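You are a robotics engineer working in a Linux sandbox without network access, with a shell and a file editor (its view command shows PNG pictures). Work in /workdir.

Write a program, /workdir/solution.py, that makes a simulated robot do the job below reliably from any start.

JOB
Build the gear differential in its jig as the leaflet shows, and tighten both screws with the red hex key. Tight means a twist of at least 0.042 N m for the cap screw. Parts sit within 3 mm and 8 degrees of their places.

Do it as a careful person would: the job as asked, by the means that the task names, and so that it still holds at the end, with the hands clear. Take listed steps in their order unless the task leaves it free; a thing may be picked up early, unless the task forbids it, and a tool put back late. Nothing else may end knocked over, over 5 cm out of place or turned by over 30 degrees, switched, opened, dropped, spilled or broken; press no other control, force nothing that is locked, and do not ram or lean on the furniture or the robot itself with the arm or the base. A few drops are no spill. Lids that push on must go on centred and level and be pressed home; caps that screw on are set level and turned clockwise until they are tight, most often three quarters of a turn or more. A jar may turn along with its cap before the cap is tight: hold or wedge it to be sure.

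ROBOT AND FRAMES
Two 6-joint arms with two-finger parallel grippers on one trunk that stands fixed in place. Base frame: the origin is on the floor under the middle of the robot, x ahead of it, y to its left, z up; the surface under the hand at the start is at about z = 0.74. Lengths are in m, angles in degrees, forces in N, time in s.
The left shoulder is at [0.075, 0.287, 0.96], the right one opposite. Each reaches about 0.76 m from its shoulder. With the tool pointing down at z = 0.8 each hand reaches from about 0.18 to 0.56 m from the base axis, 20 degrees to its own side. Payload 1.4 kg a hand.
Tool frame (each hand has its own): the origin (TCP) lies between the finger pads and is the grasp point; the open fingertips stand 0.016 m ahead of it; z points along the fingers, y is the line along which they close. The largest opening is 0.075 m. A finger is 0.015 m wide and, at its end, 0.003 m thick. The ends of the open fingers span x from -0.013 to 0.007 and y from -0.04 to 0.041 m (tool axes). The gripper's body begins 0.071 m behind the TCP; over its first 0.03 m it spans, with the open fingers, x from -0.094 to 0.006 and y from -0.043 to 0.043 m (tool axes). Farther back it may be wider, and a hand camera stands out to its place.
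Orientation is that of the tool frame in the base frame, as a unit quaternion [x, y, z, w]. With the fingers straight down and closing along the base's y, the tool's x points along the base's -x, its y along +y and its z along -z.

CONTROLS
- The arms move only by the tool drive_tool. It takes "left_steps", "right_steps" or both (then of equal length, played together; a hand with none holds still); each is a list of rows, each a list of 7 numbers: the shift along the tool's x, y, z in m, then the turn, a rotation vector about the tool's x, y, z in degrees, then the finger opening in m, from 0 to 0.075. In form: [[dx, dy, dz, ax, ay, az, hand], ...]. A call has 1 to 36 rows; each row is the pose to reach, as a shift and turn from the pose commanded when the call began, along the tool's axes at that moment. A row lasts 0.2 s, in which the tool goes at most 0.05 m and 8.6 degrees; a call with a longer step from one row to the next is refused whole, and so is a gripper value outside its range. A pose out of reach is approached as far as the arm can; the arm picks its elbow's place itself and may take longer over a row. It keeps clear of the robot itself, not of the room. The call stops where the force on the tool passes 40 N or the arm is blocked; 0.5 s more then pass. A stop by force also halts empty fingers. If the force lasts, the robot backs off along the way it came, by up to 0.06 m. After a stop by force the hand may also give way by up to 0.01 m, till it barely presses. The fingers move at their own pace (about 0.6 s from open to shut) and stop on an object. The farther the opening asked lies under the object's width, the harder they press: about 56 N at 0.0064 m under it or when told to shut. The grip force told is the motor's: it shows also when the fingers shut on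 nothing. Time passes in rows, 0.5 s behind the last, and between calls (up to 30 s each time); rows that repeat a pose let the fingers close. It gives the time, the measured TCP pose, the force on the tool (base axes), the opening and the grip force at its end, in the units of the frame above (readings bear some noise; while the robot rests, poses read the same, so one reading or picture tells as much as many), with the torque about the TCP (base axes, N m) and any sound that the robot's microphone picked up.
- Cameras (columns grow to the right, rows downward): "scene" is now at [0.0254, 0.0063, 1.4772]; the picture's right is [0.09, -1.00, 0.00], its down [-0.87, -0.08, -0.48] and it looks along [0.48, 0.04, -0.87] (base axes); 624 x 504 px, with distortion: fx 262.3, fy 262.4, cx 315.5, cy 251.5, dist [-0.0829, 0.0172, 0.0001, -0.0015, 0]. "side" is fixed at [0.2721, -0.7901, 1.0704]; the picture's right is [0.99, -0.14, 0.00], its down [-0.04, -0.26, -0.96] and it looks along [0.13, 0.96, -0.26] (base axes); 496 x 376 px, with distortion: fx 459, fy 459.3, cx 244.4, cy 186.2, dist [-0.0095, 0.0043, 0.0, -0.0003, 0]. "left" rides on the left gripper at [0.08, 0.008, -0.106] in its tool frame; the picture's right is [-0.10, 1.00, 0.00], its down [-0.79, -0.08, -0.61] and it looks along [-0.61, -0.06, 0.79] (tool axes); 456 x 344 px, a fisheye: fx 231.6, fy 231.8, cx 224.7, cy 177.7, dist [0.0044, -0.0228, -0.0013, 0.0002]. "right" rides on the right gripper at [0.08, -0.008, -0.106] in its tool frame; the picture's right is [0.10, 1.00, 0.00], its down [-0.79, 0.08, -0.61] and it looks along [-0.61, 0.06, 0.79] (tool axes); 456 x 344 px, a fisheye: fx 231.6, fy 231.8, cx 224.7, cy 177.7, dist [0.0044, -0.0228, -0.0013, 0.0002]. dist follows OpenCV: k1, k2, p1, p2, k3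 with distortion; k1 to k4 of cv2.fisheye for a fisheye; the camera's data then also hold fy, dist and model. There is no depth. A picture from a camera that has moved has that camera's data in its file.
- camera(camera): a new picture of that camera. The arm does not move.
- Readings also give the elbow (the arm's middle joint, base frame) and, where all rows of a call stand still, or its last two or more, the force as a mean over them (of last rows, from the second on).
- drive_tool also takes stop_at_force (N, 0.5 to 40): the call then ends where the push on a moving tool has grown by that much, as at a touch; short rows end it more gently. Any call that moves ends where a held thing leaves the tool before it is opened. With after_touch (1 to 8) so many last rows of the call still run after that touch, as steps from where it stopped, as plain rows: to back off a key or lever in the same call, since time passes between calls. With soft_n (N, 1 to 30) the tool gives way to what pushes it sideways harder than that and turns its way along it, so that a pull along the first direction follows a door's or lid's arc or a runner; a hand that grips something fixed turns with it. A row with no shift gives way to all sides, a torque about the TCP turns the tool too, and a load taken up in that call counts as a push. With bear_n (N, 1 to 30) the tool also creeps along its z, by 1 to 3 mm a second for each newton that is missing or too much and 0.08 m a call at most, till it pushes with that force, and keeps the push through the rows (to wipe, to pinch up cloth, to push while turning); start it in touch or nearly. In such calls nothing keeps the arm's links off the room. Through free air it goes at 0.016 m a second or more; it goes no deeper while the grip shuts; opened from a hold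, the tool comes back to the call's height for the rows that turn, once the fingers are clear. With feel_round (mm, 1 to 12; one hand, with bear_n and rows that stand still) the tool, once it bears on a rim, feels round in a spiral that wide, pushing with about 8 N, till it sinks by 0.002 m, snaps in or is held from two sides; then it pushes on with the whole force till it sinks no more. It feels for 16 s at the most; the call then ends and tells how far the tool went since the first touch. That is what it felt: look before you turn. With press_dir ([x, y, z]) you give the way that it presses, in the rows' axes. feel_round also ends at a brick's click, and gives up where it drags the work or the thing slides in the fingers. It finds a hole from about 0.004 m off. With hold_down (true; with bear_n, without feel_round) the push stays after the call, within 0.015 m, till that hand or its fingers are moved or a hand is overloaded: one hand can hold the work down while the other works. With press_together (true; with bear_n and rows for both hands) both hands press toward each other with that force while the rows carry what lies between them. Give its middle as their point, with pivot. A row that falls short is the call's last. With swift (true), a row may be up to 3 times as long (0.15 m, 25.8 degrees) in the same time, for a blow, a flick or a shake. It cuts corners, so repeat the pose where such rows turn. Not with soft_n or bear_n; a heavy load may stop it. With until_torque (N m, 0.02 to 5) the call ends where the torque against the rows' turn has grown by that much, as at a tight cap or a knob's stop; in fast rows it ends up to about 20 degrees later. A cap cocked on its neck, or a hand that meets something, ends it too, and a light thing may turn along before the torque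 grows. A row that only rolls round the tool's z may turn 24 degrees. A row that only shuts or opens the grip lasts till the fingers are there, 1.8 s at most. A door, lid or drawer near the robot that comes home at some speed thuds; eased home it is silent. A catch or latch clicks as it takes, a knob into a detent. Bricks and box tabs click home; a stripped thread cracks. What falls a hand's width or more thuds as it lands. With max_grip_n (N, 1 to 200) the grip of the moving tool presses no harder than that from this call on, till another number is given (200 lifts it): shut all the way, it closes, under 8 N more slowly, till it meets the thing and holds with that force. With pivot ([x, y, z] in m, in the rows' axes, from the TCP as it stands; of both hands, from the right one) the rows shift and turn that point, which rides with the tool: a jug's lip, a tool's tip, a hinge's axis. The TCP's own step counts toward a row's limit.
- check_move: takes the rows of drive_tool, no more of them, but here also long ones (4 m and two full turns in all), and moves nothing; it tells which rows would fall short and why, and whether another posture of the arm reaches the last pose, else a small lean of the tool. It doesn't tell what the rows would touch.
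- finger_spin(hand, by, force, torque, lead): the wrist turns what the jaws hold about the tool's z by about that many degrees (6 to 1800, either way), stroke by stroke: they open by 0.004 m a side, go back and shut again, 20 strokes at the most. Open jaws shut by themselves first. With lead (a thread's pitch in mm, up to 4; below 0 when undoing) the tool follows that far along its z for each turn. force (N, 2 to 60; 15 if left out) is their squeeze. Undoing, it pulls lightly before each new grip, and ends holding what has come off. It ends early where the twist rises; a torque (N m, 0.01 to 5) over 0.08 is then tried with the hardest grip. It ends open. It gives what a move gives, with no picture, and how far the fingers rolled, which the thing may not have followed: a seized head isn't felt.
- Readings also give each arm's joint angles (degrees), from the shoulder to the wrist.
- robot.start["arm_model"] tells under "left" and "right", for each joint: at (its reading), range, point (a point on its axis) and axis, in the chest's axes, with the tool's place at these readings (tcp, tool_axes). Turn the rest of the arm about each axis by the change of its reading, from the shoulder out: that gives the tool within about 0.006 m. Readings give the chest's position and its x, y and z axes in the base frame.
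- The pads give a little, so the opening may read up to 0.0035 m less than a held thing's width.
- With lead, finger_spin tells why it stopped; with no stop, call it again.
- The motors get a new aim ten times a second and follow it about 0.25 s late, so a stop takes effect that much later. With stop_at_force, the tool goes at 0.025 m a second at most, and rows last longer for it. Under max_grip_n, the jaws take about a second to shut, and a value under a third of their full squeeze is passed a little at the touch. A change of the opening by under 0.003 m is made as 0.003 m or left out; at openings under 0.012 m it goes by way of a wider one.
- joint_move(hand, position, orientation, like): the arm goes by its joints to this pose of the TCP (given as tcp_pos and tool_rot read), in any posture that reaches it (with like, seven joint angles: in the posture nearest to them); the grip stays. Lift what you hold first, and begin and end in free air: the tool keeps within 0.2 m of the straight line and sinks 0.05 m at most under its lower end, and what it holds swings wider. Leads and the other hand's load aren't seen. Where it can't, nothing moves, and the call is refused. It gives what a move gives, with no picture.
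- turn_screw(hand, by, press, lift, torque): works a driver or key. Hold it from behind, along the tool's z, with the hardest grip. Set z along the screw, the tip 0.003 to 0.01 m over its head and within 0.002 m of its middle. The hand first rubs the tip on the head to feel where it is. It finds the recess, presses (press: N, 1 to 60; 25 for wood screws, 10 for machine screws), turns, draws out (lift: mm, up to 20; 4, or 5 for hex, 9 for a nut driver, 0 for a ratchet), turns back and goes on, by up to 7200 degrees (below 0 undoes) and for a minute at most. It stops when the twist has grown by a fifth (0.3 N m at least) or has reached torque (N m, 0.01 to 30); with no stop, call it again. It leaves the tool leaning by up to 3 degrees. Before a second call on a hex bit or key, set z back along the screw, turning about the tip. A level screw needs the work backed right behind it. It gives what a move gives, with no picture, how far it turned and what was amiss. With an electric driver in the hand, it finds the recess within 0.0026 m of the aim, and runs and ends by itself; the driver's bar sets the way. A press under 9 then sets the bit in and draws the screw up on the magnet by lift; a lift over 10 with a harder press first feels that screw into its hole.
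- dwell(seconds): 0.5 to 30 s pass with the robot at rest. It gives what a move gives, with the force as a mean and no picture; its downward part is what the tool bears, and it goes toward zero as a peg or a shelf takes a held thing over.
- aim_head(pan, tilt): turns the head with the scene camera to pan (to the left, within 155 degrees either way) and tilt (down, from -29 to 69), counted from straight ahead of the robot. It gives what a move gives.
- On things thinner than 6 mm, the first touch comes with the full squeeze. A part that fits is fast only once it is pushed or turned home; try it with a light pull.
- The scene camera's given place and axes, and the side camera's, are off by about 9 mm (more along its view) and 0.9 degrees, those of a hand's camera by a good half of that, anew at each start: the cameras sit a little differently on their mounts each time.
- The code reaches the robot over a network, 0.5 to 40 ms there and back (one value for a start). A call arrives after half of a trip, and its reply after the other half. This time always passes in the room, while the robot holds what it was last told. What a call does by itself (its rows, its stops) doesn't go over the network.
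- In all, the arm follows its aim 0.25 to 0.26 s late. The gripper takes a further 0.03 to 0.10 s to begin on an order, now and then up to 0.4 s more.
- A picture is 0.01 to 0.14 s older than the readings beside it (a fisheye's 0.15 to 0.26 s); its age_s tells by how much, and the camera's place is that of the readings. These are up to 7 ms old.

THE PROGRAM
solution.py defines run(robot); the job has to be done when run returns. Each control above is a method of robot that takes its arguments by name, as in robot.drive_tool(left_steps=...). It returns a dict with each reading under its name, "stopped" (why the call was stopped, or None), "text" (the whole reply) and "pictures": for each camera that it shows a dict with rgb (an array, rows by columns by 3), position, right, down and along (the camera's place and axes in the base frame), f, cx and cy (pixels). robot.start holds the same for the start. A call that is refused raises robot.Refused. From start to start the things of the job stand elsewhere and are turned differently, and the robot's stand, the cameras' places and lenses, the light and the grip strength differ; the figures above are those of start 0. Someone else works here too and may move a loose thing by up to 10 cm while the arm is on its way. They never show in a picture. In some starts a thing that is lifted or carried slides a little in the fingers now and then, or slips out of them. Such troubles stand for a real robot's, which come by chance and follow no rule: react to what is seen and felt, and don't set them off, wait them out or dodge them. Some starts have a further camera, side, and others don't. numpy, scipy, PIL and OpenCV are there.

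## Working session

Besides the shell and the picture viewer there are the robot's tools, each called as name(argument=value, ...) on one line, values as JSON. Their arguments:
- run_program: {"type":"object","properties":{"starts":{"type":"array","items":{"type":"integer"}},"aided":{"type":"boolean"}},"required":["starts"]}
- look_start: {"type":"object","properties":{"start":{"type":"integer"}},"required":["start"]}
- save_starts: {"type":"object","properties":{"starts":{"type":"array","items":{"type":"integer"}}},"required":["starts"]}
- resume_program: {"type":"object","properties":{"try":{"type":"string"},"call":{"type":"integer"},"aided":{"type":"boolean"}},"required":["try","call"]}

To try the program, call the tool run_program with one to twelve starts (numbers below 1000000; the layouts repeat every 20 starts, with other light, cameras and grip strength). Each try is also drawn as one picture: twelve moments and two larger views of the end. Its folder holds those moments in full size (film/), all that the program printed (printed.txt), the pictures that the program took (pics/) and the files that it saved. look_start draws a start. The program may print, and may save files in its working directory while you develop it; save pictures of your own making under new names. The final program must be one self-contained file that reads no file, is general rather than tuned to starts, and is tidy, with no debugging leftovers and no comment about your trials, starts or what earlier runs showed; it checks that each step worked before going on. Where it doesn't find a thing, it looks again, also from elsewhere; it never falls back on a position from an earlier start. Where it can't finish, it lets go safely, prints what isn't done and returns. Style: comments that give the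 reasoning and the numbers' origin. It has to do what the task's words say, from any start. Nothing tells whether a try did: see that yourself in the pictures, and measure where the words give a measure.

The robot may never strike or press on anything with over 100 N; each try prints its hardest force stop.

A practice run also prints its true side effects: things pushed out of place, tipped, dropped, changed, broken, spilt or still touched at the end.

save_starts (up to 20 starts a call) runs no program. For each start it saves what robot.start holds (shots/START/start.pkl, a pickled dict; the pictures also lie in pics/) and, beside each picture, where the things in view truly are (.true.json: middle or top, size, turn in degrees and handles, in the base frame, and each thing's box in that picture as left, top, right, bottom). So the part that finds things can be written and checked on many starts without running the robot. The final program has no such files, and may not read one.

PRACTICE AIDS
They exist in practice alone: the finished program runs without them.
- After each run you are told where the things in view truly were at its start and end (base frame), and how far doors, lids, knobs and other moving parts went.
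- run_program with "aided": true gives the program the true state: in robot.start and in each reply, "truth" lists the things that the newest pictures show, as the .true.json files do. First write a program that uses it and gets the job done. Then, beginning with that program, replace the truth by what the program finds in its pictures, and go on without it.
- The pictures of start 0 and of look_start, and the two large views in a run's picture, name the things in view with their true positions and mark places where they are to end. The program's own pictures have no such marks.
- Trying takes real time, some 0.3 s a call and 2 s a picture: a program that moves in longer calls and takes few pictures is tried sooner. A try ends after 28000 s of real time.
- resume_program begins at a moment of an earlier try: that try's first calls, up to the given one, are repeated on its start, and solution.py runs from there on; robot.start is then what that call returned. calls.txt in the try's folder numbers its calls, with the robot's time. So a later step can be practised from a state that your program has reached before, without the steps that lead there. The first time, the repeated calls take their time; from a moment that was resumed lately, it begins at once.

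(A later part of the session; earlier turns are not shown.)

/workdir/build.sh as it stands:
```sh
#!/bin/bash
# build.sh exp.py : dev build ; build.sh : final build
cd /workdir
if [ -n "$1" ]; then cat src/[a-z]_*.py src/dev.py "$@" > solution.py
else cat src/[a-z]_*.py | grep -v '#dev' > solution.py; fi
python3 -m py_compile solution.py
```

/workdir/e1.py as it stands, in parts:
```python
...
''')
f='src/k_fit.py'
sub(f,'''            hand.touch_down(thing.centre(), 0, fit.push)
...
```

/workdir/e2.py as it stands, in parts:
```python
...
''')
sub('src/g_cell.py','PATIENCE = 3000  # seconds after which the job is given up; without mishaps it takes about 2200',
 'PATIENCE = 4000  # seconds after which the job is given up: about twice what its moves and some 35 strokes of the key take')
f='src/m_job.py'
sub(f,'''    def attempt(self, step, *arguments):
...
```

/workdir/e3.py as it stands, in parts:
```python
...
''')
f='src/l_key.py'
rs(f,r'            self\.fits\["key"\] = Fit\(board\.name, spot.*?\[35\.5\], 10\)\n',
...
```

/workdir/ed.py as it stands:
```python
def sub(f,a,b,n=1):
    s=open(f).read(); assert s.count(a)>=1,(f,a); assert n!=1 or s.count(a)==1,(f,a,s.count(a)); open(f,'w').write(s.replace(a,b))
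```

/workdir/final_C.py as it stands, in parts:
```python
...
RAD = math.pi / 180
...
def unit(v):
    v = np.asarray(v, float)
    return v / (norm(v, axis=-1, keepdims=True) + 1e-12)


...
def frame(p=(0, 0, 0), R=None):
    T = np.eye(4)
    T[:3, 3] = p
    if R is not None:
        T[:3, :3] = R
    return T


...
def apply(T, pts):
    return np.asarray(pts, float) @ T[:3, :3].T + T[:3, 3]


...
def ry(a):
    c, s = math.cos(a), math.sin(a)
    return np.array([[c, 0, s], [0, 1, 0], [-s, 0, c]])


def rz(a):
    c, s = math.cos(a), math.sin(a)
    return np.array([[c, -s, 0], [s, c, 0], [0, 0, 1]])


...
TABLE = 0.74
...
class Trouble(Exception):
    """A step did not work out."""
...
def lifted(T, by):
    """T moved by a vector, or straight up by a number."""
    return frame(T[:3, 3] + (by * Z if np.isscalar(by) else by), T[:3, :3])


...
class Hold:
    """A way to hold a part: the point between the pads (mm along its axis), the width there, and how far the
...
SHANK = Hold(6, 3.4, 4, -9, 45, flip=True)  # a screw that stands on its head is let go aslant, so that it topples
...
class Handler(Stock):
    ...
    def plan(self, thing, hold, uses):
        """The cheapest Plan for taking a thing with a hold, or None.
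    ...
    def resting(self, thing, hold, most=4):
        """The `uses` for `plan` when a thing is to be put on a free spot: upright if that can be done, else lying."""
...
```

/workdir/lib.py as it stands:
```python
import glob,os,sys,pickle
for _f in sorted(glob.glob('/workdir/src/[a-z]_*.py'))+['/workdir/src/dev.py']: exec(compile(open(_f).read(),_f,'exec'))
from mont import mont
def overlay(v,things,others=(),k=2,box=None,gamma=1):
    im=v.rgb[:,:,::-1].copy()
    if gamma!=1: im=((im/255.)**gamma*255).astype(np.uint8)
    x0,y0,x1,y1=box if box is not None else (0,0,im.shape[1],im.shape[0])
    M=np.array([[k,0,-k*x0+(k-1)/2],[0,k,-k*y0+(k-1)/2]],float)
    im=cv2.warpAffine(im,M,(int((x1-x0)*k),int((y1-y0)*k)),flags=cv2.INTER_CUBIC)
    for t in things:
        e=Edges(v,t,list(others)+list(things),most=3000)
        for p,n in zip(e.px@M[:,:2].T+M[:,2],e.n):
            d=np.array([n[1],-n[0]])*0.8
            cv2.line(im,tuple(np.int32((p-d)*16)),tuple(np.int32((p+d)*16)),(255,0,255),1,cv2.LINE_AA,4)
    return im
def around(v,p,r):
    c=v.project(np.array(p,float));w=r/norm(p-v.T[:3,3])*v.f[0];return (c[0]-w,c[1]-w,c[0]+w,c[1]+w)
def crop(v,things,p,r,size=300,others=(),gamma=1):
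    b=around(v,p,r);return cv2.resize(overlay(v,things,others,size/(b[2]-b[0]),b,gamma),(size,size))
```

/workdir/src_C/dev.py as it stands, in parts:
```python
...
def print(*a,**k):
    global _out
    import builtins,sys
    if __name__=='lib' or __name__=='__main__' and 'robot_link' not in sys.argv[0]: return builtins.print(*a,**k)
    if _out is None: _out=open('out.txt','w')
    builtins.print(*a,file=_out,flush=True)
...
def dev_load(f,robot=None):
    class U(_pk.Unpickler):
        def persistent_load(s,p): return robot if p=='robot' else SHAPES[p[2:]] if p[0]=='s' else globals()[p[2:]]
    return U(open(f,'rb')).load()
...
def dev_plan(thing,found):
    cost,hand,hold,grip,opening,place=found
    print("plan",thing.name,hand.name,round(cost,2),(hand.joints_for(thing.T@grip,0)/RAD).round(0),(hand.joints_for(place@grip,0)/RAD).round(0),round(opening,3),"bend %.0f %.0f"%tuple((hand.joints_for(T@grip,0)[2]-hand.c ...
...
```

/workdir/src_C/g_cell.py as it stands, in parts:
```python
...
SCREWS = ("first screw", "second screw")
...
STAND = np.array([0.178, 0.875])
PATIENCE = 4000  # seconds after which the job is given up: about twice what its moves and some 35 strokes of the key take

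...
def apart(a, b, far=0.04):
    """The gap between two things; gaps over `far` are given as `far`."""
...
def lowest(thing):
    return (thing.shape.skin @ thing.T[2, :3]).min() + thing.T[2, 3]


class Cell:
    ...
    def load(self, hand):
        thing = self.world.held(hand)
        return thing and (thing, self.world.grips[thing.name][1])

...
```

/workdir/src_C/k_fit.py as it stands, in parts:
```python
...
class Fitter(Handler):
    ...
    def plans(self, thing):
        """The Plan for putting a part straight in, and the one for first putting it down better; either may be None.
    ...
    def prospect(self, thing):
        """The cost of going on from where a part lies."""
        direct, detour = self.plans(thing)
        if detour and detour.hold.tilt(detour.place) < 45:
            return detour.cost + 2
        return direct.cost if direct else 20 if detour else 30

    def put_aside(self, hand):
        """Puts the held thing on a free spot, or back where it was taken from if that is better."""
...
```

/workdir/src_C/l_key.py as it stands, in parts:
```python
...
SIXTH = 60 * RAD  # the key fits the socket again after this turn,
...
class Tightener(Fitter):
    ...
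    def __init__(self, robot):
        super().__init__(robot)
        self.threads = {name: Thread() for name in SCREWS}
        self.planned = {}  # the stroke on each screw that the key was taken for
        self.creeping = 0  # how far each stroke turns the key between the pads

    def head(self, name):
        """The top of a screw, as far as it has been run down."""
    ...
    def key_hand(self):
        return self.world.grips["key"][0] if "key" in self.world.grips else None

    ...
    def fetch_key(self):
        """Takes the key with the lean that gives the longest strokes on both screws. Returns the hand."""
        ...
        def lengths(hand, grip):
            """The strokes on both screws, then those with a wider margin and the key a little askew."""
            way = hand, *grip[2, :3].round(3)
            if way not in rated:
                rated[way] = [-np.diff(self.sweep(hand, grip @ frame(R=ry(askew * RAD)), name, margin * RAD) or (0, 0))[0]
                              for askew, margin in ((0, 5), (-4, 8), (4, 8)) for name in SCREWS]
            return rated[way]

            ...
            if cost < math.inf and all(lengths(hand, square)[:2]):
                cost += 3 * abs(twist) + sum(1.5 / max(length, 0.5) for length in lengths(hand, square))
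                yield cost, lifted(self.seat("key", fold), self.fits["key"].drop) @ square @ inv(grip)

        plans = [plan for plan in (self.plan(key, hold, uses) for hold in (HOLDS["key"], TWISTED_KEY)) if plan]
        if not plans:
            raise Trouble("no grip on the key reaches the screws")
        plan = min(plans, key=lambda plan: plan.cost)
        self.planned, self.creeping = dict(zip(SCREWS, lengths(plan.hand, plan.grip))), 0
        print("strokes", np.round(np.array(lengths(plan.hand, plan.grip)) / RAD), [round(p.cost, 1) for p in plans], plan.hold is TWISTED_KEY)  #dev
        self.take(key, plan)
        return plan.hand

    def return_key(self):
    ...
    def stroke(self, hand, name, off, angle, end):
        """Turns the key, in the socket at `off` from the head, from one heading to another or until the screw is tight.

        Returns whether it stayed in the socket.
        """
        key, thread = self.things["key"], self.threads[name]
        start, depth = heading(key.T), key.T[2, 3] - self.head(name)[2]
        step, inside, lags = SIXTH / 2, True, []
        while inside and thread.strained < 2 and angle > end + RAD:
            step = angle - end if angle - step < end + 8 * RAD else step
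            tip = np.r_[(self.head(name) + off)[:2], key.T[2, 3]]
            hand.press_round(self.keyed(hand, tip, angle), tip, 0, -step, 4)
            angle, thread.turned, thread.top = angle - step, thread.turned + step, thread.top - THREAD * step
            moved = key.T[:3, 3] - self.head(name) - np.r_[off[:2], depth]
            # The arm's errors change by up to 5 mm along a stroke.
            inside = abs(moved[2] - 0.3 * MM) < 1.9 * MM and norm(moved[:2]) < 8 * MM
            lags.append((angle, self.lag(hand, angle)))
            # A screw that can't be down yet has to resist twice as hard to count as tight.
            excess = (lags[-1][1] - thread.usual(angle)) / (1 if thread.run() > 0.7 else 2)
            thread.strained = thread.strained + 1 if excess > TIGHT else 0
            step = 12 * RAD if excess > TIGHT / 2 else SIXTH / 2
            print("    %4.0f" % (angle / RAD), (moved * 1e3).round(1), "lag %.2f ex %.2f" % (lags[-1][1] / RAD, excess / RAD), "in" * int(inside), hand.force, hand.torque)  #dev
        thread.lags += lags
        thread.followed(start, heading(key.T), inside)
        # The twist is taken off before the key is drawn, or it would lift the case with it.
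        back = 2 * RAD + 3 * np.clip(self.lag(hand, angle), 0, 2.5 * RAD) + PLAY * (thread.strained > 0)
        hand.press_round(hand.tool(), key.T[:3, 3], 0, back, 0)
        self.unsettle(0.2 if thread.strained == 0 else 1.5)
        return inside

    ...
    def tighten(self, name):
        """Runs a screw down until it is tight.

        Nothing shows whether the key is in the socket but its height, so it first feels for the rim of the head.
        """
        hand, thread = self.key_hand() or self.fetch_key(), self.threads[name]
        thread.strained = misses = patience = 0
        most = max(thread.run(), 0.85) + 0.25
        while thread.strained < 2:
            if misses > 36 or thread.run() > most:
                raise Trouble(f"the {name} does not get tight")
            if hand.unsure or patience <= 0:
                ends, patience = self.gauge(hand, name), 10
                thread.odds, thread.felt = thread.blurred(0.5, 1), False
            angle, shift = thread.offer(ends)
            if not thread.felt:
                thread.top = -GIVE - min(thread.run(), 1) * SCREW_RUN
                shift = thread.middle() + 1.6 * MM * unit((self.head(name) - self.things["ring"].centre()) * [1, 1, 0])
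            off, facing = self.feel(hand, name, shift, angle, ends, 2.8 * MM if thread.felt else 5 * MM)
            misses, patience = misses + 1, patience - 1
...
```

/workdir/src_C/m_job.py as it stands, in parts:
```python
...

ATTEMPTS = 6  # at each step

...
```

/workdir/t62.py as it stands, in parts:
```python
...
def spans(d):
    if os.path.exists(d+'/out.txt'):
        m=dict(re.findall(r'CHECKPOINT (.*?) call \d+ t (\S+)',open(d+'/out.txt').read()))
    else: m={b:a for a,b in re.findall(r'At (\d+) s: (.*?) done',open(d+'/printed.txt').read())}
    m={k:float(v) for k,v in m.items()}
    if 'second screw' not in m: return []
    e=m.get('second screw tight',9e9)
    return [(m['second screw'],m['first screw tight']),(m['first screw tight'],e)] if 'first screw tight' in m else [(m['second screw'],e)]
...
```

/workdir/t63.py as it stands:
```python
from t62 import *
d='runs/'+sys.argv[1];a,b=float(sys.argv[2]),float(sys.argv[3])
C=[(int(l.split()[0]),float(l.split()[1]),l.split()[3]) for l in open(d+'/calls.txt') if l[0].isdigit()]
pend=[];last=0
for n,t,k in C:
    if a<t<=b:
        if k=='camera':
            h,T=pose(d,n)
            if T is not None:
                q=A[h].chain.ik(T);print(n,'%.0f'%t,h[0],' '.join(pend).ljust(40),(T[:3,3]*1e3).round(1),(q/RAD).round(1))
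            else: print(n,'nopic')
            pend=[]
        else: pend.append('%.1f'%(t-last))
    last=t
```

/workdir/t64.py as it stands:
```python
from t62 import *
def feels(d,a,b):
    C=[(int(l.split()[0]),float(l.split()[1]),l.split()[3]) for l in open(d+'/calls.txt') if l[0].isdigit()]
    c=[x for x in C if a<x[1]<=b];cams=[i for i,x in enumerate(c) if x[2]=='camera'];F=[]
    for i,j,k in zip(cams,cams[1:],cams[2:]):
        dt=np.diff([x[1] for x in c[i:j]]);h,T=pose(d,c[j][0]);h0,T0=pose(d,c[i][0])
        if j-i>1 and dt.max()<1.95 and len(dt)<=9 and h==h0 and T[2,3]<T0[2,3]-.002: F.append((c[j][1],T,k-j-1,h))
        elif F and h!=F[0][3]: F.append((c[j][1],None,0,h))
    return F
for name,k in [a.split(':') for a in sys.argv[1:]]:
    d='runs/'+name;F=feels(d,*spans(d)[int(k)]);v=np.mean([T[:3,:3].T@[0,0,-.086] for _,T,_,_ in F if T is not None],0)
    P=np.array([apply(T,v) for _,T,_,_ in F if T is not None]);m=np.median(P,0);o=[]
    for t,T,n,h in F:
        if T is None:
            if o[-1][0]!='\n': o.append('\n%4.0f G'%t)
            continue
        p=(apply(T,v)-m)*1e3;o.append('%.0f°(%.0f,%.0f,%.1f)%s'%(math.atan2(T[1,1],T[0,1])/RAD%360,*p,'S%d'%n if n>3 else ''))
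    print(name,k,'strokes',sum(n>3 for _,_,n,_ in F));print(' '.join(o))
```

View /workdir/view/a.png

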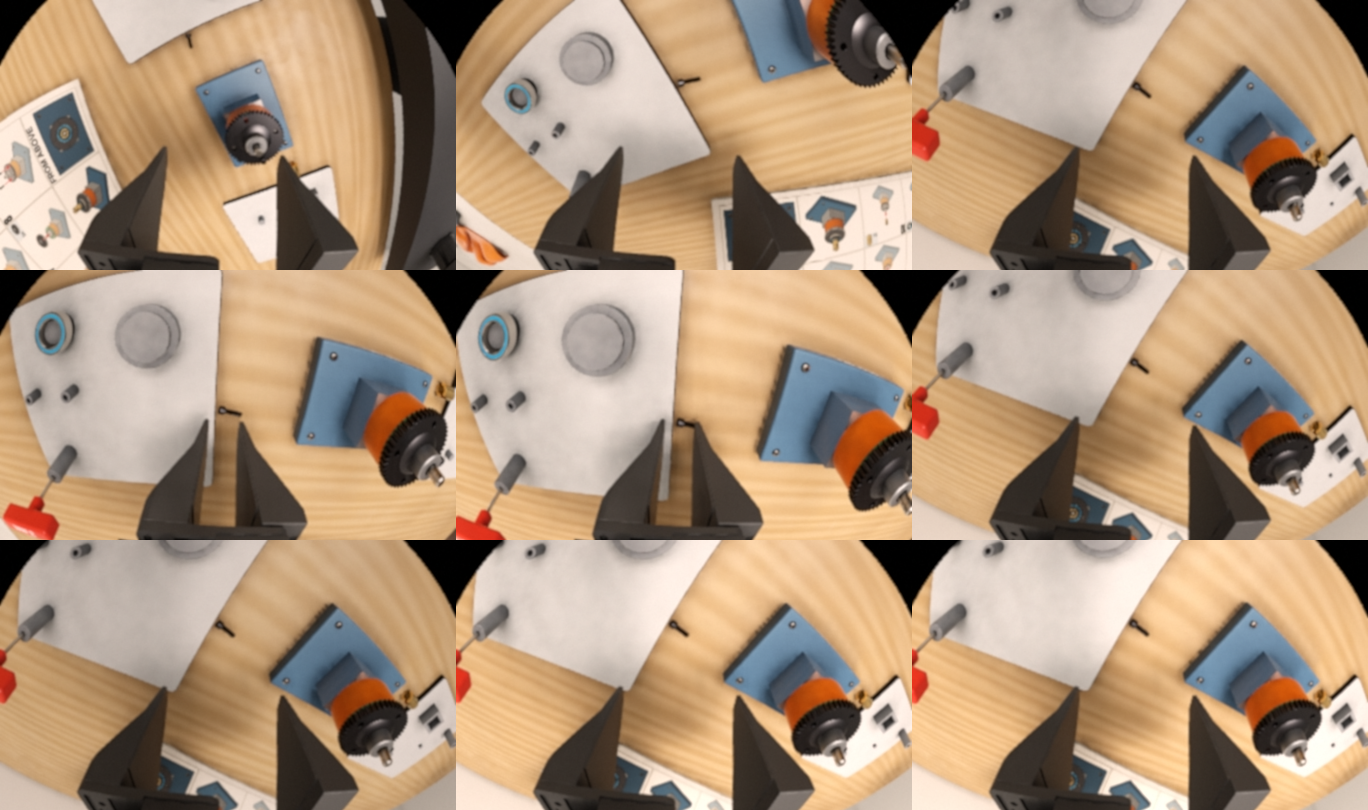

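```bash
cd /workdir && cat > e4.py <<'E'
from ed import sub
f='src/k_fit.py'
sub(f,'''            direct, detour = self.plans(thing)
            if detour and rounds_left:
''','''            direct, detour = self.plans(thing)
            if name in SCREWS and not (direct or detour):
                # One that lies with its head against something is moved by its shank.
                detour = self.plan(thing, SHANK, self.resting(thing, SHANK))
            if detour and rounds_left:
''')
f='src/l_key.py'
sub(f,'''        self.creeping = 0  # how far each stroke turns the key between the pads
''','''        self.creeping = 0  # how far each stroke turns the key between the pads
        self.strokes = 0  # since the key was taken
''')
sub(f,'''        self.planned, self.creeping = dict(zip(SCREWS, lengths(plan.hand, plan.grip))), 0
''','''        self.planned, self.creeping, self.strokes = dict(zip(SCREWS, lengths(plan.hand, plan.grip))), 0, 0
''')
sub(f,'''        step, inside, lags = SIXTH / 2, True, []
''','''        step, inside, lags, self.strokes = SIXTH / 2, True, [], self.strokes + 1
''')
sub(f,'''        hand, thread = self.key_hand() or self.fetch_key(), self.threads[name]
''','''        # Held from the side, the key turns between the pads by a third of a degree a stroke, so it is taken anew.
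        if self.key_hand() and self.strokes > 12 and abs(self.load(self.key_hand())[1][2, 2]) < math.cos(30 * RAD):
            self.return_key()
        hand, thread = self.key_hand() or self.fetch_key(), self.threads[name]
''')
sub(f,'''            if misses > 36 or thread.run() > most:
                raise Trouble(f"the {name} does not get tight")
''','''            if misses > 36:
                # That covers the head at all headings, so the key does not sit in the fingers as it is thought to.
                self.return_key()
                raise Trouble(f"the key does not find the socket of the {name}")
            if thread.run() > most:
                raise Trouble(f"the {name} does not get tight")
''')
sub('src/m_job.py','ATTEMPTS = 6  # at each step','ATTEMPTS = 9  # at each step')
sub('src/g_cell.py','PATIENCE = 4000  # seconds after which the job is given up: about twice what its moves and some 35 strokes of the key take',
 'PATIENCE = 11000  # seconds after which the job is given up: some five times what its moves and 35 strokes of the key take')
E
python3 e4.py && ./build.sh && cat > t65.py <<'E'
from lib import *
import time
for run in ('041_start211','041_start206'):
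    c=dev_load('runs/%s/cp_first_screw.pkl'%run);c.strokes=0
    B=c.things['flange board'];t=c.things['second screw'];print(B.shape.lo,B.shape.hi,t.shape.lo,t.shape.hi)
    for ang in (0,20,-35,60):
        R=B.T[:3,:3]@rz((-90+ang)*RAD)@ry(84*RAD);t.T=frame(apply(B.T,[0.01,B.shape.hi[1]+.03,0]),R)
        t.T=lifted(t.T,TABLE-lowest(t));way=-B.T[:3,1]
        while apart(t,B)>.0006: t.T=lifted(t.T,way*.0003)
        t0=time.time();d,e=c.plans(t);print(run,ang,'head grips',bool(d),bool(e),end=' ')
        p=c.plan(t,SHANK,c.resting(t,SHANK));print('%.1f s'%(time.time()-t0),end=' ')
        dev_plan(t,p) if p else print('none')
E
export OMP_NUM_THREADS=1 OPENBLAS_NUM_THREADS=1; (timeout 250 python3 t65.py > /tmp/m1.txt 2>&1 & (sed 's/G\[.SCREW_RUN.\]=.0012/G["SCREW_RUN"]=.0045/' t27.py > t27b.py; timeout 300 python3 t27b.py 6 > /tmp/m2.txt 2>&1); wait); cat /tmp/m1.txt; grep -E "^At |Stopped|Error|Traceback|plan key|seated key" /tmp/m2.txt
```

```text
[-0.089 -0.089  0.   ] [0.089 0.089 0.043] [-0.003 -0.003  0.   ] [0.003 0.003 0.018]
041_start211 0 head grips False False 10.6 s none
041_start211 20 head grips False False 10.0 s none
041_start211 -35 head grips False False 8.7 s none
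041_start211 60 head grips False False 6.9 s none
[-0.089 -0.089  0.   ] [0.089 0.089 0.043] [-0.003 -0.003  0.   ] [0.003 0.003 0.018]
041_start206 0 head grips False False 6.9 s plan second screw left 18.91 [-39.  74.  37.  67.   4.  57.] [-18.  37. 137.   1.  39. -98.] 0.019 bend 23 123 lean 90 [ 0.   0.  14.8] to [289.  73. 754.] tilt 50
041_start206 20 head grips False False 7.7 s none
041_start206 -35 head grips False False 8.2 s plan second screw left 15.25 [-33.  70.  46.  65.  -5. -82.] [-38.  24. 160. -52.  16.  16.] 0.019 bend 32 146 lean 80 [ 3.5  0.  14.8] to [293.  74. 754.] tilt 50
041_start206 60 head grips False False 5.9 s none
At 220 s: case done
At 278 s: lower sun done
At 325 s: cross done
At 369 s: upper sun done
At 427 s: gasket done
At 533 s: ring done
At 598 s: first screw done
At 652 s: second screw done
plan key left 8.93 [-37.  64.  54.  16.  46.  36.] [-39.  57.  67.   2.  33.  21.] 0.029 bend 40 54 lean 60 [ 0.  0. -4.] to [ 510. -151.  758.] tilt 0
At 975 s: first screw tight done
plan key left 8.65 [-40.  59.  65.   5.  33.  23.] [-39.  57.  67.   2.  33.  21.] 0.029 bend 51 54 lean 60 [ 0.  0. -4.] to [ 510. -151.  758.] tilt 0
At 1328 s: second screw tight done
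At 1370 s: the key does not sit right; trying again
At 1390 s: key back done
At 1444 s: bearing done
At 1504 s: cup done
```

```bash
cd /workdir && python3 t63.py 042_start230 2505 3180 | cut -c1-150 | awk 'NR<40 || NR%3==0' | head -90; python3 t63.py 042_start230 770 830 | cut -c1-150
```

```text
1660 2510 r 1.2 1.5 2.1                              [408.8   3.  912.6] [ 41.6  43.5  59.1  65.5  -2.3 -15.6]
1663 2515 r 2.5 3.4                                  [ 461.  -208.5  887.1] [ 14.6  32.6  82.5  61.9 -10.2 -75.3]
1665 2518 r 2.1                                      [ 459.8 -207.9  871. ] [ 14.7  33.9  84.2  59.7 -10.2 -75.2]
1667 2522 r 4.4                                      [ 465.3 -213.1  884.6] [12.8 32.5 83.7 52.1 -0.1 -7.2]
1669 2527 l 4.9                                      [408.7 -55.2 943.8] [-45.4  50.8  39.   79.3 -13.3 -65.5]
1670 2527 r                                          [ 465.  -213.   884.4] [12.8 32.5 83.7 52.1 -0.1 -7.2]
1678 2544 r 5.0 4.1 1.6 1.5 1.6 1.5 1.6              [ 463.3 -207.   872.6] [ 16.1  34.2  83.6  59.4  -6.8 -74.5]
1687 2556 r 1.4 1.5 1.5 1.6 1.5 1.0 2.3 1.3          [ 464.8 -207.4  873.8] [ 16.2  36.1  80.4  62.5  -6.4 -74.7]
1689 2561 r 4.4                                      [ 469.6 -215.7  884.3] [12.5 37.5 75.6 59.3  0.1 -7.7]
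1691 2566 l 5.0                                      [370.5 -69.5 939.6] [-46.4  47.8  45.8  81.8  -4.9 -87.5]
1692 2566 r                                          [ 469.6 -215.4  884.5] [12.5 37.5 75.6 59.3  0.1 -7.7]
1697 2578 r 4.9 4.1 1.6 1.5                          [ 463.9 -205.4  871.9] [ 16.7  36.   81.   62.6  -6.1 -79.2]
1701 2584 r 1.1 3.4 1.3                              [ 464.1 -205.4  874.4] [ 16.5  36.7  79.2  63.7  -6.3 -74.5]
1706 2590 r 1.7 1.5 1.6 1.1                          [ 465.7 -205.2  872.7] [ 16.5  37.   79.1  63.7  -6.3 -76.9]
1712 2598 r 1.3 1.6 0.9 2.6 1.3                      [ 465.6 -206.1  876.5] [ 16.4  36.6  79.   63.7  -6.2 -74.6]
1717 2603 r 1.7 1.2 1.1 1.2                          [ 466.1 -206.4  873.1] [ 16.3  37.1  78.9  63.9  -6.2 -76.2]
1725 2613 r 1.7 1.1 1.6 1.1 1.0 2.3 1.3              [ 464.1 -206.8  873.3] [ 16.3  36.7  79.4  63.5  -6.3 -74.5]
1728 2617 r 2.1 1.6                                  [ 465.2 -206.1  873. ] [ 16.2  36.8  79.4  63.4  -6.7 -75.9]
1732 2622 r 1.1 2.3 1.4                              [ 464.1 -206.   873.4] [ 16.5  36.7  79.5  63.4  -6.2 -74.4]
1734 2624 r 2.1                                      [ 466.  -205.6  873.2] [ 16.5  36.7  79.4  63.4  -6.1 -76.8]
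1738 2629 r 1.1 2.5 1.3                              [ 464.1 -205.   872.3] [ 16.5  36.9  79.4  63.4  -6.3 -74.3]
1741 2632 r 2.1 1.2                                  [ 465.1 -204.3  872.3] [ 16.6  36.9  79.4  63.5  -6.4 -76.9]
1747 2641 r 1.7 1.6 0.9 2.8 1.3                      [ 467.3 -207.5  876.9] [ 16.1  36.7  78.6  63.8  -6.2 -74.7]
1749 2642 r 1.8                                      [ 466.4 -206.9  872.3] [ 16.3  37.4  78.6  63.9  -6.1 -75.2]
1753 2648 r 1.3 2.4 1.3                              [ 464.9 -206.6  873.9] [ 16.3  36.7  79.3  63.4  -6.3 -74.5]
1755 2652 r 4.3                                      [ 471.2 -213.8  885.4] [12.6 37.8 74.8 59.6 -0.1 -7.4]
1757 2657 l 4.9                                      [369.9 -68.9 938.3] [-46.4  47.8  45.9  81.8  -4.7 -87.2]
1758 2657 r                                          [ 471.2 -213.7  885.4] [12.6 37.9 74.8 59.6 -0.1 -7.4]
1766 2674 r 4.9 4.1 1.6 1.5 1.6 1.1 1.6              [ 464.9 -205.6  872.3] [ 16.5  36.7  79.7  63.3  -6.2 -76.8]
1770 2679 r 1.4 2.6 1.4                              [ 462.9 -205.3  873.2] [ 16.7  36.9  79.2  63.8  -6.  -74.1]
1774 2684 r 2.0 1.2 1.1                              [ 463.7 -204.6  873.2] [ 16.6  36.9  79.2  63.8  -6.4 -75.4]
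1780 2691 r 1.3 1.6 0.9 2.3 1.5                      [ 464.3 -206.4  873.2] [ 16.5  37.   79.   63.8  -6.  -74.6]
1784 2696 r 2.0 1.1 1.6                              [ 466.1 -206.2  872.2] [ 16.5  37.2  78.9  63.9  -5.9 -76.9]
1788 2701 r 1.4 2.5 1.4                              [ 464.9 -205.   873.4] [ 16.6  37.4  78.4  64.2  -5.9 -74.1]
1790 2703 r 1.7                                      [ 465.4 -204.4  873.3] [ 16.6  37.3  78.5  64.1  -6.3 -75.1]
1796 2710 r 1.3 1.1 1.0 2.4 1.3                      [ 464.2 -207.4  876.6] [ 16.4  36.6  78.8  64.3  -5.9 -74.6]
1801 2715 r 1.7 1.1 1.2 1.2                          [ 464.4 -206.3  872.2] [ 16.5  37.3  78.8  64.6  -6.1 -78.4]
1805 2721 r 1.1 3.1 1.4                              [ 463.4 -205.3  876.3] [ 16.6  36.5  79.2  63.9  -6.  -74.2]
1809 2726 r 1.8 1.5 1.6                              [ 463.3 -204.4  872.3] [ 16.9  37.   79.3  64.3  -6.  -78.3]
1827 2751 r 1.2 2.3 1.4 2.3 2.0                      [ 464.8 -206.5  886.1] [ 16.5  36.6  76.8  66.5  -5.9 -74.4]
1836 2762 r 1.5 2.3 1.5                              [ 463.6 -205.3  872.4] [ 16.7  37.   79.2  63.6  -5.9 -74.4]
1841 2772 r                                          [ 470.8 -214.   885.5] [12.5 38.4 73.9 60.6 -0.4 -7.5]
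1861 2804 r 2.2 1.6 1.1 1.1 1.6 1.1 1.6              [ 465.4 -204.3  872.5] [ 16.8  38.   77.6  65.3  -5.9 -77.3]
1882 2832 r 2.0 1.6 0.9 2.2 1.3                      [ 465.5 -206.8  875.8] [ 16.4  37.4  77.8  64.9  -5.9 -74.5]
1899 2854 r 2.1 1.5 1.2 1.1 1.6 1.5 1.1 1.6          [ 465.7 -206.8  872.4] [ 16.3  37.7  78.   64.9  -6.2 -77.3]
1918 2879 r 1.6 0.9 2.5 1.6                          [ 466.6 -207.3  877.3] [ 16.3  37.5  77.4  65.2  -6.  -74.7]
1930 2896 r 4.4                                      [ 473.7 -213.1  886.4] [12.3 38.8 73.  60.8 -0.9 -7.8]
1938 2914 r 5.0 4.1 1.5 1.6                          [ 465.6 -206.2  872.5] [ 16.2  38.1  77.4  65.   -6.6 -74.4]
1956 2937 r 1.7 1.6 1.5 1.6 1.5 1.6 1.5 1.0 2.1 1.3  [ 465.2 -208.2  873.5] [ 16.1  37.7  77.8  65.   -6.2 -74.9]
1966 2949 r 2.1                                      [ 466.1 -205.8  873. ] [ 16.2  37.9  77.5  65.1  -6.8 -75.8]
1980 2966 r 1.4 2.6 1.3                              [ 462.2 -207.6  872.3] [ 16.3  37.4  78.6  64.7  -6.2 -74.5]
1997 2989 r 1.9                                      [ 465.7 -206.6  873.2] [ 16.2  37.8  77.6  65.1  -6.5 -76.1]
2011 3008 r 1.7 1.5 1.6 1.5                          [ 465.8 -206.2  872.2] [ 16.4  38.2  77.3  65.3  -6.2 -75.5]
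2019 3023 l 5.1                                      [369.7 -66.2 942.3] [-46.1  46.6  47.2  81.3  -4.6 -87.2]
2033 3049 r 4.9                                      [ 471.9 -213.9  883.2] [12.  39.  73.4 60.7 -1.6 -7.9]
2053 3092 r 4.9 4.3 1.6 1.5 1.6 1.5 1.5 1.2 1.5 1.6 0.9 3.4 2.8 1.7 2.6 5.0 [ 441.2 -200.3  892.8] [ 18.7  19.8 101.7  40.7  19.7  43.5]
2059 3103 r 4.2                                      [ 454.5 -225.3  864.8] [  7.3  32.1  88.8  58.2 -22.8 -84.3]
2065 3122 r 3.0                                      [ 468.7 -206.7  890.9] [ 16.2  49.1  55.7  78.1   2.8 -21.6]
2072 3138 l 6.0 3.5                                  [407.9 143.9 892.1] [-22.5  32.7  82.   62.1   0.2 -13.8]
2078 3148 l 4.6                                      [359.6 328.4 848. ] [  8.3  27.7 102.4  56.    1.9 -12.4]
2085 3161 r 2.7                                      [ 486.6 -122.6  869.3] [ 23.8  47.3  62.3  61.4  -2.1 -21.3]
2091 3171 r 2.9                                      [ 463.  -236.7  888.1] [ 8.  32.8 82.  60.2 10.4 57.3]
447 777 r 4.4 3.5                                  [ 464.2 -209.4  891.6] [11.8 33.8 79.7 60.7 10.  53.4]
449 783 r 5.9                                      [ 457.1 -205.2  866.8] [ 16.   34.4  84.6  58.8  -7.9 -71. ]
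451 787 r 4.4                                      [ 457.4 -208.8  888.1] [13.7 33.3 81.4 56.   1.9  0.4]
453 796 r 8.5                                      [ 460.3 -222.1  868.7] [  7.6  31.7  88.6  56.5 -22.7 -80.9]
455 797 r 1.4                                      [ 461.9 -218.4  848.9] [  8.1  33.2  90.9  52.2 -22.7 -80.8]
458 801 r 1.6 2.2                                  [ 462.3 -210.   830.5] [  9.2  34.6  93.1  47.8 -22.7 -79.9]
466 809 r 1.3 1.1 1.2 1.1 1.2 1.1 1.2              [ 460.6 -210.1  826. ] [  9.2  35.3  93.1  47.9 -22.9 -80. ]
468 811 r 1.9                                      [ 460.7 -210.   826. ] [  9.2  35.3  93.1  47.8 -22.9 -80. ]
470 814 r 2.7                                      [ 459.3 -210.2  871.7] [  9.2  31.9  87.6  57.3 -22.9 -80. ]
472 818 r 4.4                                      [406.8  47.1 944. ] [45.7 35.8 66.6 52.   2.1  1. ]
474 821 r 2.3                                      [407.5  47.3 918.2] [45.7 36.3 71.7 46.6  2.3  1.1]
476 824 l 3.3                                      [318.  198.7 964.3] [-16.2   1.1 106.3  67.1  -4.  -57. ]
477 824 r                                          [407.6  47.4 918.4] [45.7 36.3 71.6 46.6  2.3  1.1]
```

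```bash
cd /workdir && cat > t66.py <<'E'
from lib import *
import time
run=sys.argv[1]
c=dev_load('runs/%s/cp_first_screw.pkl'%run);c.strokes=0
B=c.things['flange board'];t=c.things['second screw']
for ang in (0,25,-35):
    R=B.T[:3,:3]@rz((-90+ang)*RAD)@ry(84*RAD);t.T=frame(apply(B.T,[0.01,B.shape.hi[1]+.03,0]),R)
    t.T=lifted(t.T,TABLE-lowest(t));way=-B.T[:3,1]
    while apart(t,B)>.0006: t.T=lifted(t.T,way*.0003)
    for H in (Hold(6,3.4,1.5,-9,45,flip=True),):
        p=c.plan(t,H,c.resting(t,H));print(run,ang,'axis z %.1f'%((apply(t.T,H.point)[2]-TABLE)*1e3),end=' ')
        dev_plan(t,p) if p else print('none')
E
cat > t67.py <<'E'
import sys;sys.argv=sys.argv[:1]
from t64 import *
for s in (220,221,222,223,225,226,227,228,229,230):
    d='runs/042_start%d'%s;o=[]
    for a,b in spans(d):
        F=[T for _,T,_,_ in feels(d,a,b) if T is not None];V=np.array([T[2,:3] for T in F]);V=V[np.array([T[2,3] for T in F])>.88]
        if not o: v0=unit(np.median(V[:3],0))
        o.append('%.1f..%.1f'%tuple(math.acos(min(1,unit(np.median(x,0))@v0))/RAD for x in (V[:3],V[-3:])))
    print(s,o)
E
export OMP_NUM_THREADS=1 OPENBLAS_NUM_THREADS=1; (timeout 100 python3 t66.py 041_start211 > /tmp/m1.txt 2>&1 & timeout 100 python3 t66.py 041_start206 > /tmp/m2.txt 2>&1; wait); cat /tmp/m1.txt /tmp/m2.txt; python3 t67.py
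```

```text
041_start211 0 axis z 2.3 none
041_start211 25 axis z 2.3 none
041_start211 -35 axis z 2.3 none
041_start206 0 axis z 2.3 plan second screw left 17.58 [-39.  74.  37.  67.   4.  57.] [-18.  37. 137.   1.  39. -98.] 0.019 bend 23 123 lean 90 [ 0.   0.  15.1] to [289.  73. 754.] tilt 50
041_start206 25 axis z 2.3 plan second screw right 14.12 [ 34.  69.  47.  65.   6. 101.] [ 41.  61.  79.  48. -40.  76.] 0.019 bend 33 65 lean 90 [-3.   0.  15.1] to [285.  84. 754.] tilt 50
041_start206 -35 axis z 2.3 plan second screw left 13.99 [-33.  70.  46.  65.  -5. -82.] [-38.  24. 160. -52.  16.  16.] 0.019 bend 32 146 lean 80 [ 3.   0.  15.1] to [293.  74. 754.] tilt 50
220 ['0.0..1.1', '0.8..1.1']
221 ['0.0..0.8', '0.4..0.7']
222 ['0.0..2.3', '2.6..7.8']
223 ['0.0..6.5', '6.7..6.6']
225 ['0.0..1.1', '0.4..0.8']
226 ['0.0..8.4', '5.0..16.7']
227 ['0.0..3.3', '4.2..6.0']
228 ['0.0..4.0', '4.9..14.8']
229 ['0.0..6.2', '4.2..16.8']
230 ['0.0..3.5', '7.7..9.6']
```

```bash
cd /workdir && ./build.sh && python3 lint.py | grep -v "unused local"; python3 -c "import solution; print('import ok', hasattr(solution,'run'))"; wc -l solution.py; grep -n "#dev\|truth\|open(\|pickle\|imwrite\|np.load\|np.save" solution.py | head; grep -n "PATIENCE\|ATTEMPTS" solution.py; diff final_C.py solution.py
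```

```text
unused globals {'run'}
attrs never read set()
methods unused set()
568 95 """The offset, within about two deviations `cov` of none, at which the edges match best."""
1775 30 print(trouble)
3022 77 print(f"At {self.world.time:.0f} s: {trouble}; trying again")
3031 66 print(f"At {self.world.time:.0f} s: {title} done")
3046 30 print(trouble)
3055 69 print(f"Stopped, as {trouble}. Not done:", ", ".join(undone))
import ok True
3056 solution.py
1114:PATIENCE = 11000  # seconds after which the job is given up: some five times what its moves and 35 strokes of the key take
1155:        self.stand, self.deadline = STAND.copy(), PATIENCE
2982:ATTEMPTS = 9  # at each step
3013:        for count in range(ATTEMPTS):
3019:                if isinstance(trouble, Spoilt) or count == ATTEMPTS - 1:
1114c1114
< PATIENCE = 4000  # seconds after which the job is given up: about twice what its moves and some 35 strokes of the key take
---
> PATIENCE = 11000  # seconds after which the job is given up: some five times what its moves and 35 strokes of the key take
2577a2578,2580
>             if name in SCREWS and not (direct or detour):
>                 # One that lies with its head against something is moved by its shank.
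>                 detour = self.plan(thing, SHANK, self.resting(thing, SHANK))
2703a2707
>         self.strokes = 0  # since the key was taken
2766c2770
<         self.planned, self.creeping = dict(zip(SCREWS, lengths(plan.hand, plan.grip))), 0
---
>         self.planned, self.creeping, self.strokes = dict(zip(SCREWS, lengths(plan.hand, plan.grip))), 0, 0
2883c2887
<         step, inside, lags = SIXTH / 2, True, []
---
>         step, inside, lags, self.strokes = SIXTH / 2, True, [], self.strokes + 1
2927a2932,2934
>         # Held from the side, the key turns between the pads by a third of a degree a stroke, so it is taken anew.
>         if self.key_hand() and self.strokes > 12 and abs(self.load(self.key_hand())[1][2, 2]) < math.cos(30 * RAD):
>             self.return_key()
2932c2939,2943
<             if misses > 36 or thread.run() > most:
---
>             if misses > 36:
>                 # That covers the head at all headings, so the key does not sit in the fingers as it is thought to.
>                 self.return_key()
>                 raise Trouble(f"the key does not find the socket of the {name}")
>             if thread.run() > most:
2971c2982
< ATTEMPTS = 6  # at each step
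---
> ATTEMPTS = 9  # at each step
```

```bash
cd /workdir && sed -n 2918,3056p solution.py; sed -n 1,40p solution.py
```

```text
            stuck = score > 0.3 and ring.centre()[2] > self.things["ring"].centre()[2] + 2.4 * MM
            world.restore(before)
            if not stuck:
                return
            hand.touch_down(key.T[:3, 3], key.T[2, 3] - self.head(name)[2] + SOCKET, 3)
            hand.press_round(hand.tool(), key.T[:3, 3], 0, wiggle * RAD, 1)
            hand.stir(key.T[:3, 3], 1.5, 0)
        raise Trouble(f"the key sticks in the {name}")

    def tighten(self, name):
        """Runs a screw down until it is tight.

        Nothing shows whether the key is in the socket but its height, so it first feels for the rim of the head.
        """
        # Held from the side, the key turns between the pads by a third of a degree a stroke, so it is taken anew.
        if self.key_hand() and self.strokes > 12 and abs(self.load(self.key_hand())[1][2, 2]) < math.cos(30 * RAD):
            self.return_key()
        hand, thread = self.key_hand() or self.fetch_key(), self.threads[name]
        thread.strained = misses = patience = 0
        most = max(thread.run(), 0.85) + 0.25
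        while thread.strained < 2:
            if misses > 36:
                # That covers the head at all headings, so the key does not sit in the fingers as it is thought to.
                self.return_key()
                raise Trouble(f"the key does not find the socket of the {name}")
            if thread.run() > most:
                raise Trouble(f"the {name} does not get tight")
            if hand.unsure or patience <= 0:
                ends, patience = self.gauge(hand, name), 10
                thread.odds, thread.felt = thread.blurred(0.5, 1), False
            angle, shift = thread.offer(ends)
            if not thread.felt:
                thread.top = -GIVE - min(thread.run(), 1) * SCREW_RUN
                shift = thread.middle() + 1.6 * MM * unit((self.head(name) - self.things["ring"].centre()) * [1, 1, 0])
            off, facing = self.feel(hand, name, shift, angle, ends, 2.8 * MM if thread.felt else 5 * MM)
            misses, patience = misses + 1, patience - 1
            if hand.unsure:
                patience = 0
            elif thread.beside(off):
                thread.fell(shift, off)
                patience -= 2
            elif not thread.felt:
                thread.top, thread.felt, thread.first = thread.top + off[2], True, (off, facing)
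            elif off[2] > -SOCKET / 2:
                thread.missed(off, facing)
                thread.drift[:2] = (thread.drift + 0.25 * (off - shift).clip(-MM, MM))[:2].clip(-MM, MM)
            else:
                creep = self.creep(hand, off)
                thread.entered(off, facing, creep)
                inside = self.stroke(hand, name, off + creep, angle, ends[1] - 2 * RAD)
                misses, patience = (0, 7) if inside else (misses, 0)
                self.creep(hand)
            if thread.strained < 2:
                self.draw(hand, name)
        self.release(hand, name)
        hand.withdraw(lifted(hand.tool(), 0.025))
        if thread.run() < 0.7 and not thread.doubted:
            thread.doubted = True
            raise Trouble(f"the {name} binds while it stands high")
        self.things[name].T = lifted(self.things[name].T, -SCREW_RUN)


# ---------------------------------------------------------------------------- the whole job

ATTEMPTS = 9  # at each step


class Builder(Tightener):
    """Takes the leaflet's steps in their order, and each again after a mishap."""

    def steps(self):
        names = list(FITS)
        return ([(name, self.put_in, name) for name in names[:8]] + [(name + " tight", self.tighten, name) for name in SCREWS]
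                + [("key back", self.return_key)] + [(name, self.put_in, name) for name in names[8:]])

    def recover(self):
        """After a mishap: forgets what is lost, gets the hands clear, and puts down what is held but the key."""
        for hand in self.hands:
            thing = self.world.held(hand)
            if thing and not hand.hold.has(hand.opening):
                self.last_seen[thing.name] = thing.centre()
                self.world.forget(thing.name)
                hand.grip(hand.hold.eased)
            if not hand.exact:
                hand.resync()
            if hand.tool()[2, 3] < 0.93:
                hand.withdraw(lifted(hand.tool(), 0.04) if self.world.held(hand) else backed(hand.tool(), 0.04))
        self.unsettle()
        for hand in self.hands:
            if self.world.held(hand) and hand is not self.key_hand():
                self.put_aside(hand)

    def attempt(self, step, *arguments):
        """Runs a step until it works. A fit that breaks down on an odd picture is a mishap like any other."""
        self.tried = []
        for count in range(ATTEMPTS):
            try:
                if count:
                    self.recover()
                return step(*arguments)
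            except Exception as trouble:
                if isinstance(trouble, Spoilt) or count == ATTEMPTS - 1:
                    raise
                self.stand += 0.008 * isinstance(trouble, TooNear)
                print(f"At {self.world.time:.0f} s: {trouble}; trying again")

    def build(self):
        if self.table is None:
            self.attempt(self.take_stock)
        for title, *step in self.steps():
            if title not in self.done:
                self.attempt(*step)
                self.done.append(title)
                print(f"At {self.world.time:.0f} s: {title} done")

    def tidy(self):
        """Leaves nothing in the hands and takes them clear, as far as each of these steps can be done."""
        def stow_key(way):
            if self.key_hand():
                self.recover()
                way()

        self.deadline = self.world.time + 200
        steps = [self.recover, lambda: stow_key(self.return_key), lambda: stow_key(lambda: self.put_aside(self.key_hand()))]
        for step in steps + [lambda: self.park(self.left), lambda: self.park(self.right)]:
            try:
                step()
            except Exception as trouble:
                print(trouble)


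def run(robot):
    builder = Builder(robot)
    try:
        builder.build()
    except Exception as trouble:
        undone = [title for title, *_ in builder.steps() if title not in builder.done]
        print(f"Stopped, as {trouble}. Not done:", ", ".join(undone))
    builder.tidy()
"""Builds the gear differential in its jig, and tightens both screws with the hex key.

The arms' readings are some millimetres and degrees off, and the parts fit to half a millimetre. So every part is a
solid model that is fitted to the hand cameras' pictures, and one Kalman filter holds the places of all things
together with the errors of both arms. Each part is found, taken, lined up, felt into its seat and looked at there.
A step that fails is tried again, from wherever its part has got to.
"""
import collections
import copy
import itertools
import math

import cv2
import numpy as np
from scipy.ndimage import gaussian_filter
from scipy.spatial.transform import Rotation

RAD = math.pi / 180
X, Y, Z = np.eye(3)
norm = np.linalg.norm


def unit(v):
    v = np.asarray(v, float)
    return v / (norm(v, axis=-1, keepdims=True) + 1e-12)


def rot(v):
    """Rotation matrix of a rotation vector in radians."""
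    return cv2.Rodrigues(np.asarray(v, float))[0]


def rotvec(R):
    return Rotation.from_matrix(R[:3, :3]).as_rotvec()


def frame(p=(0, 0, 0), R=None):
    T = np.eye(4)
    T[:3, 3] = p
    if R is not None:
```

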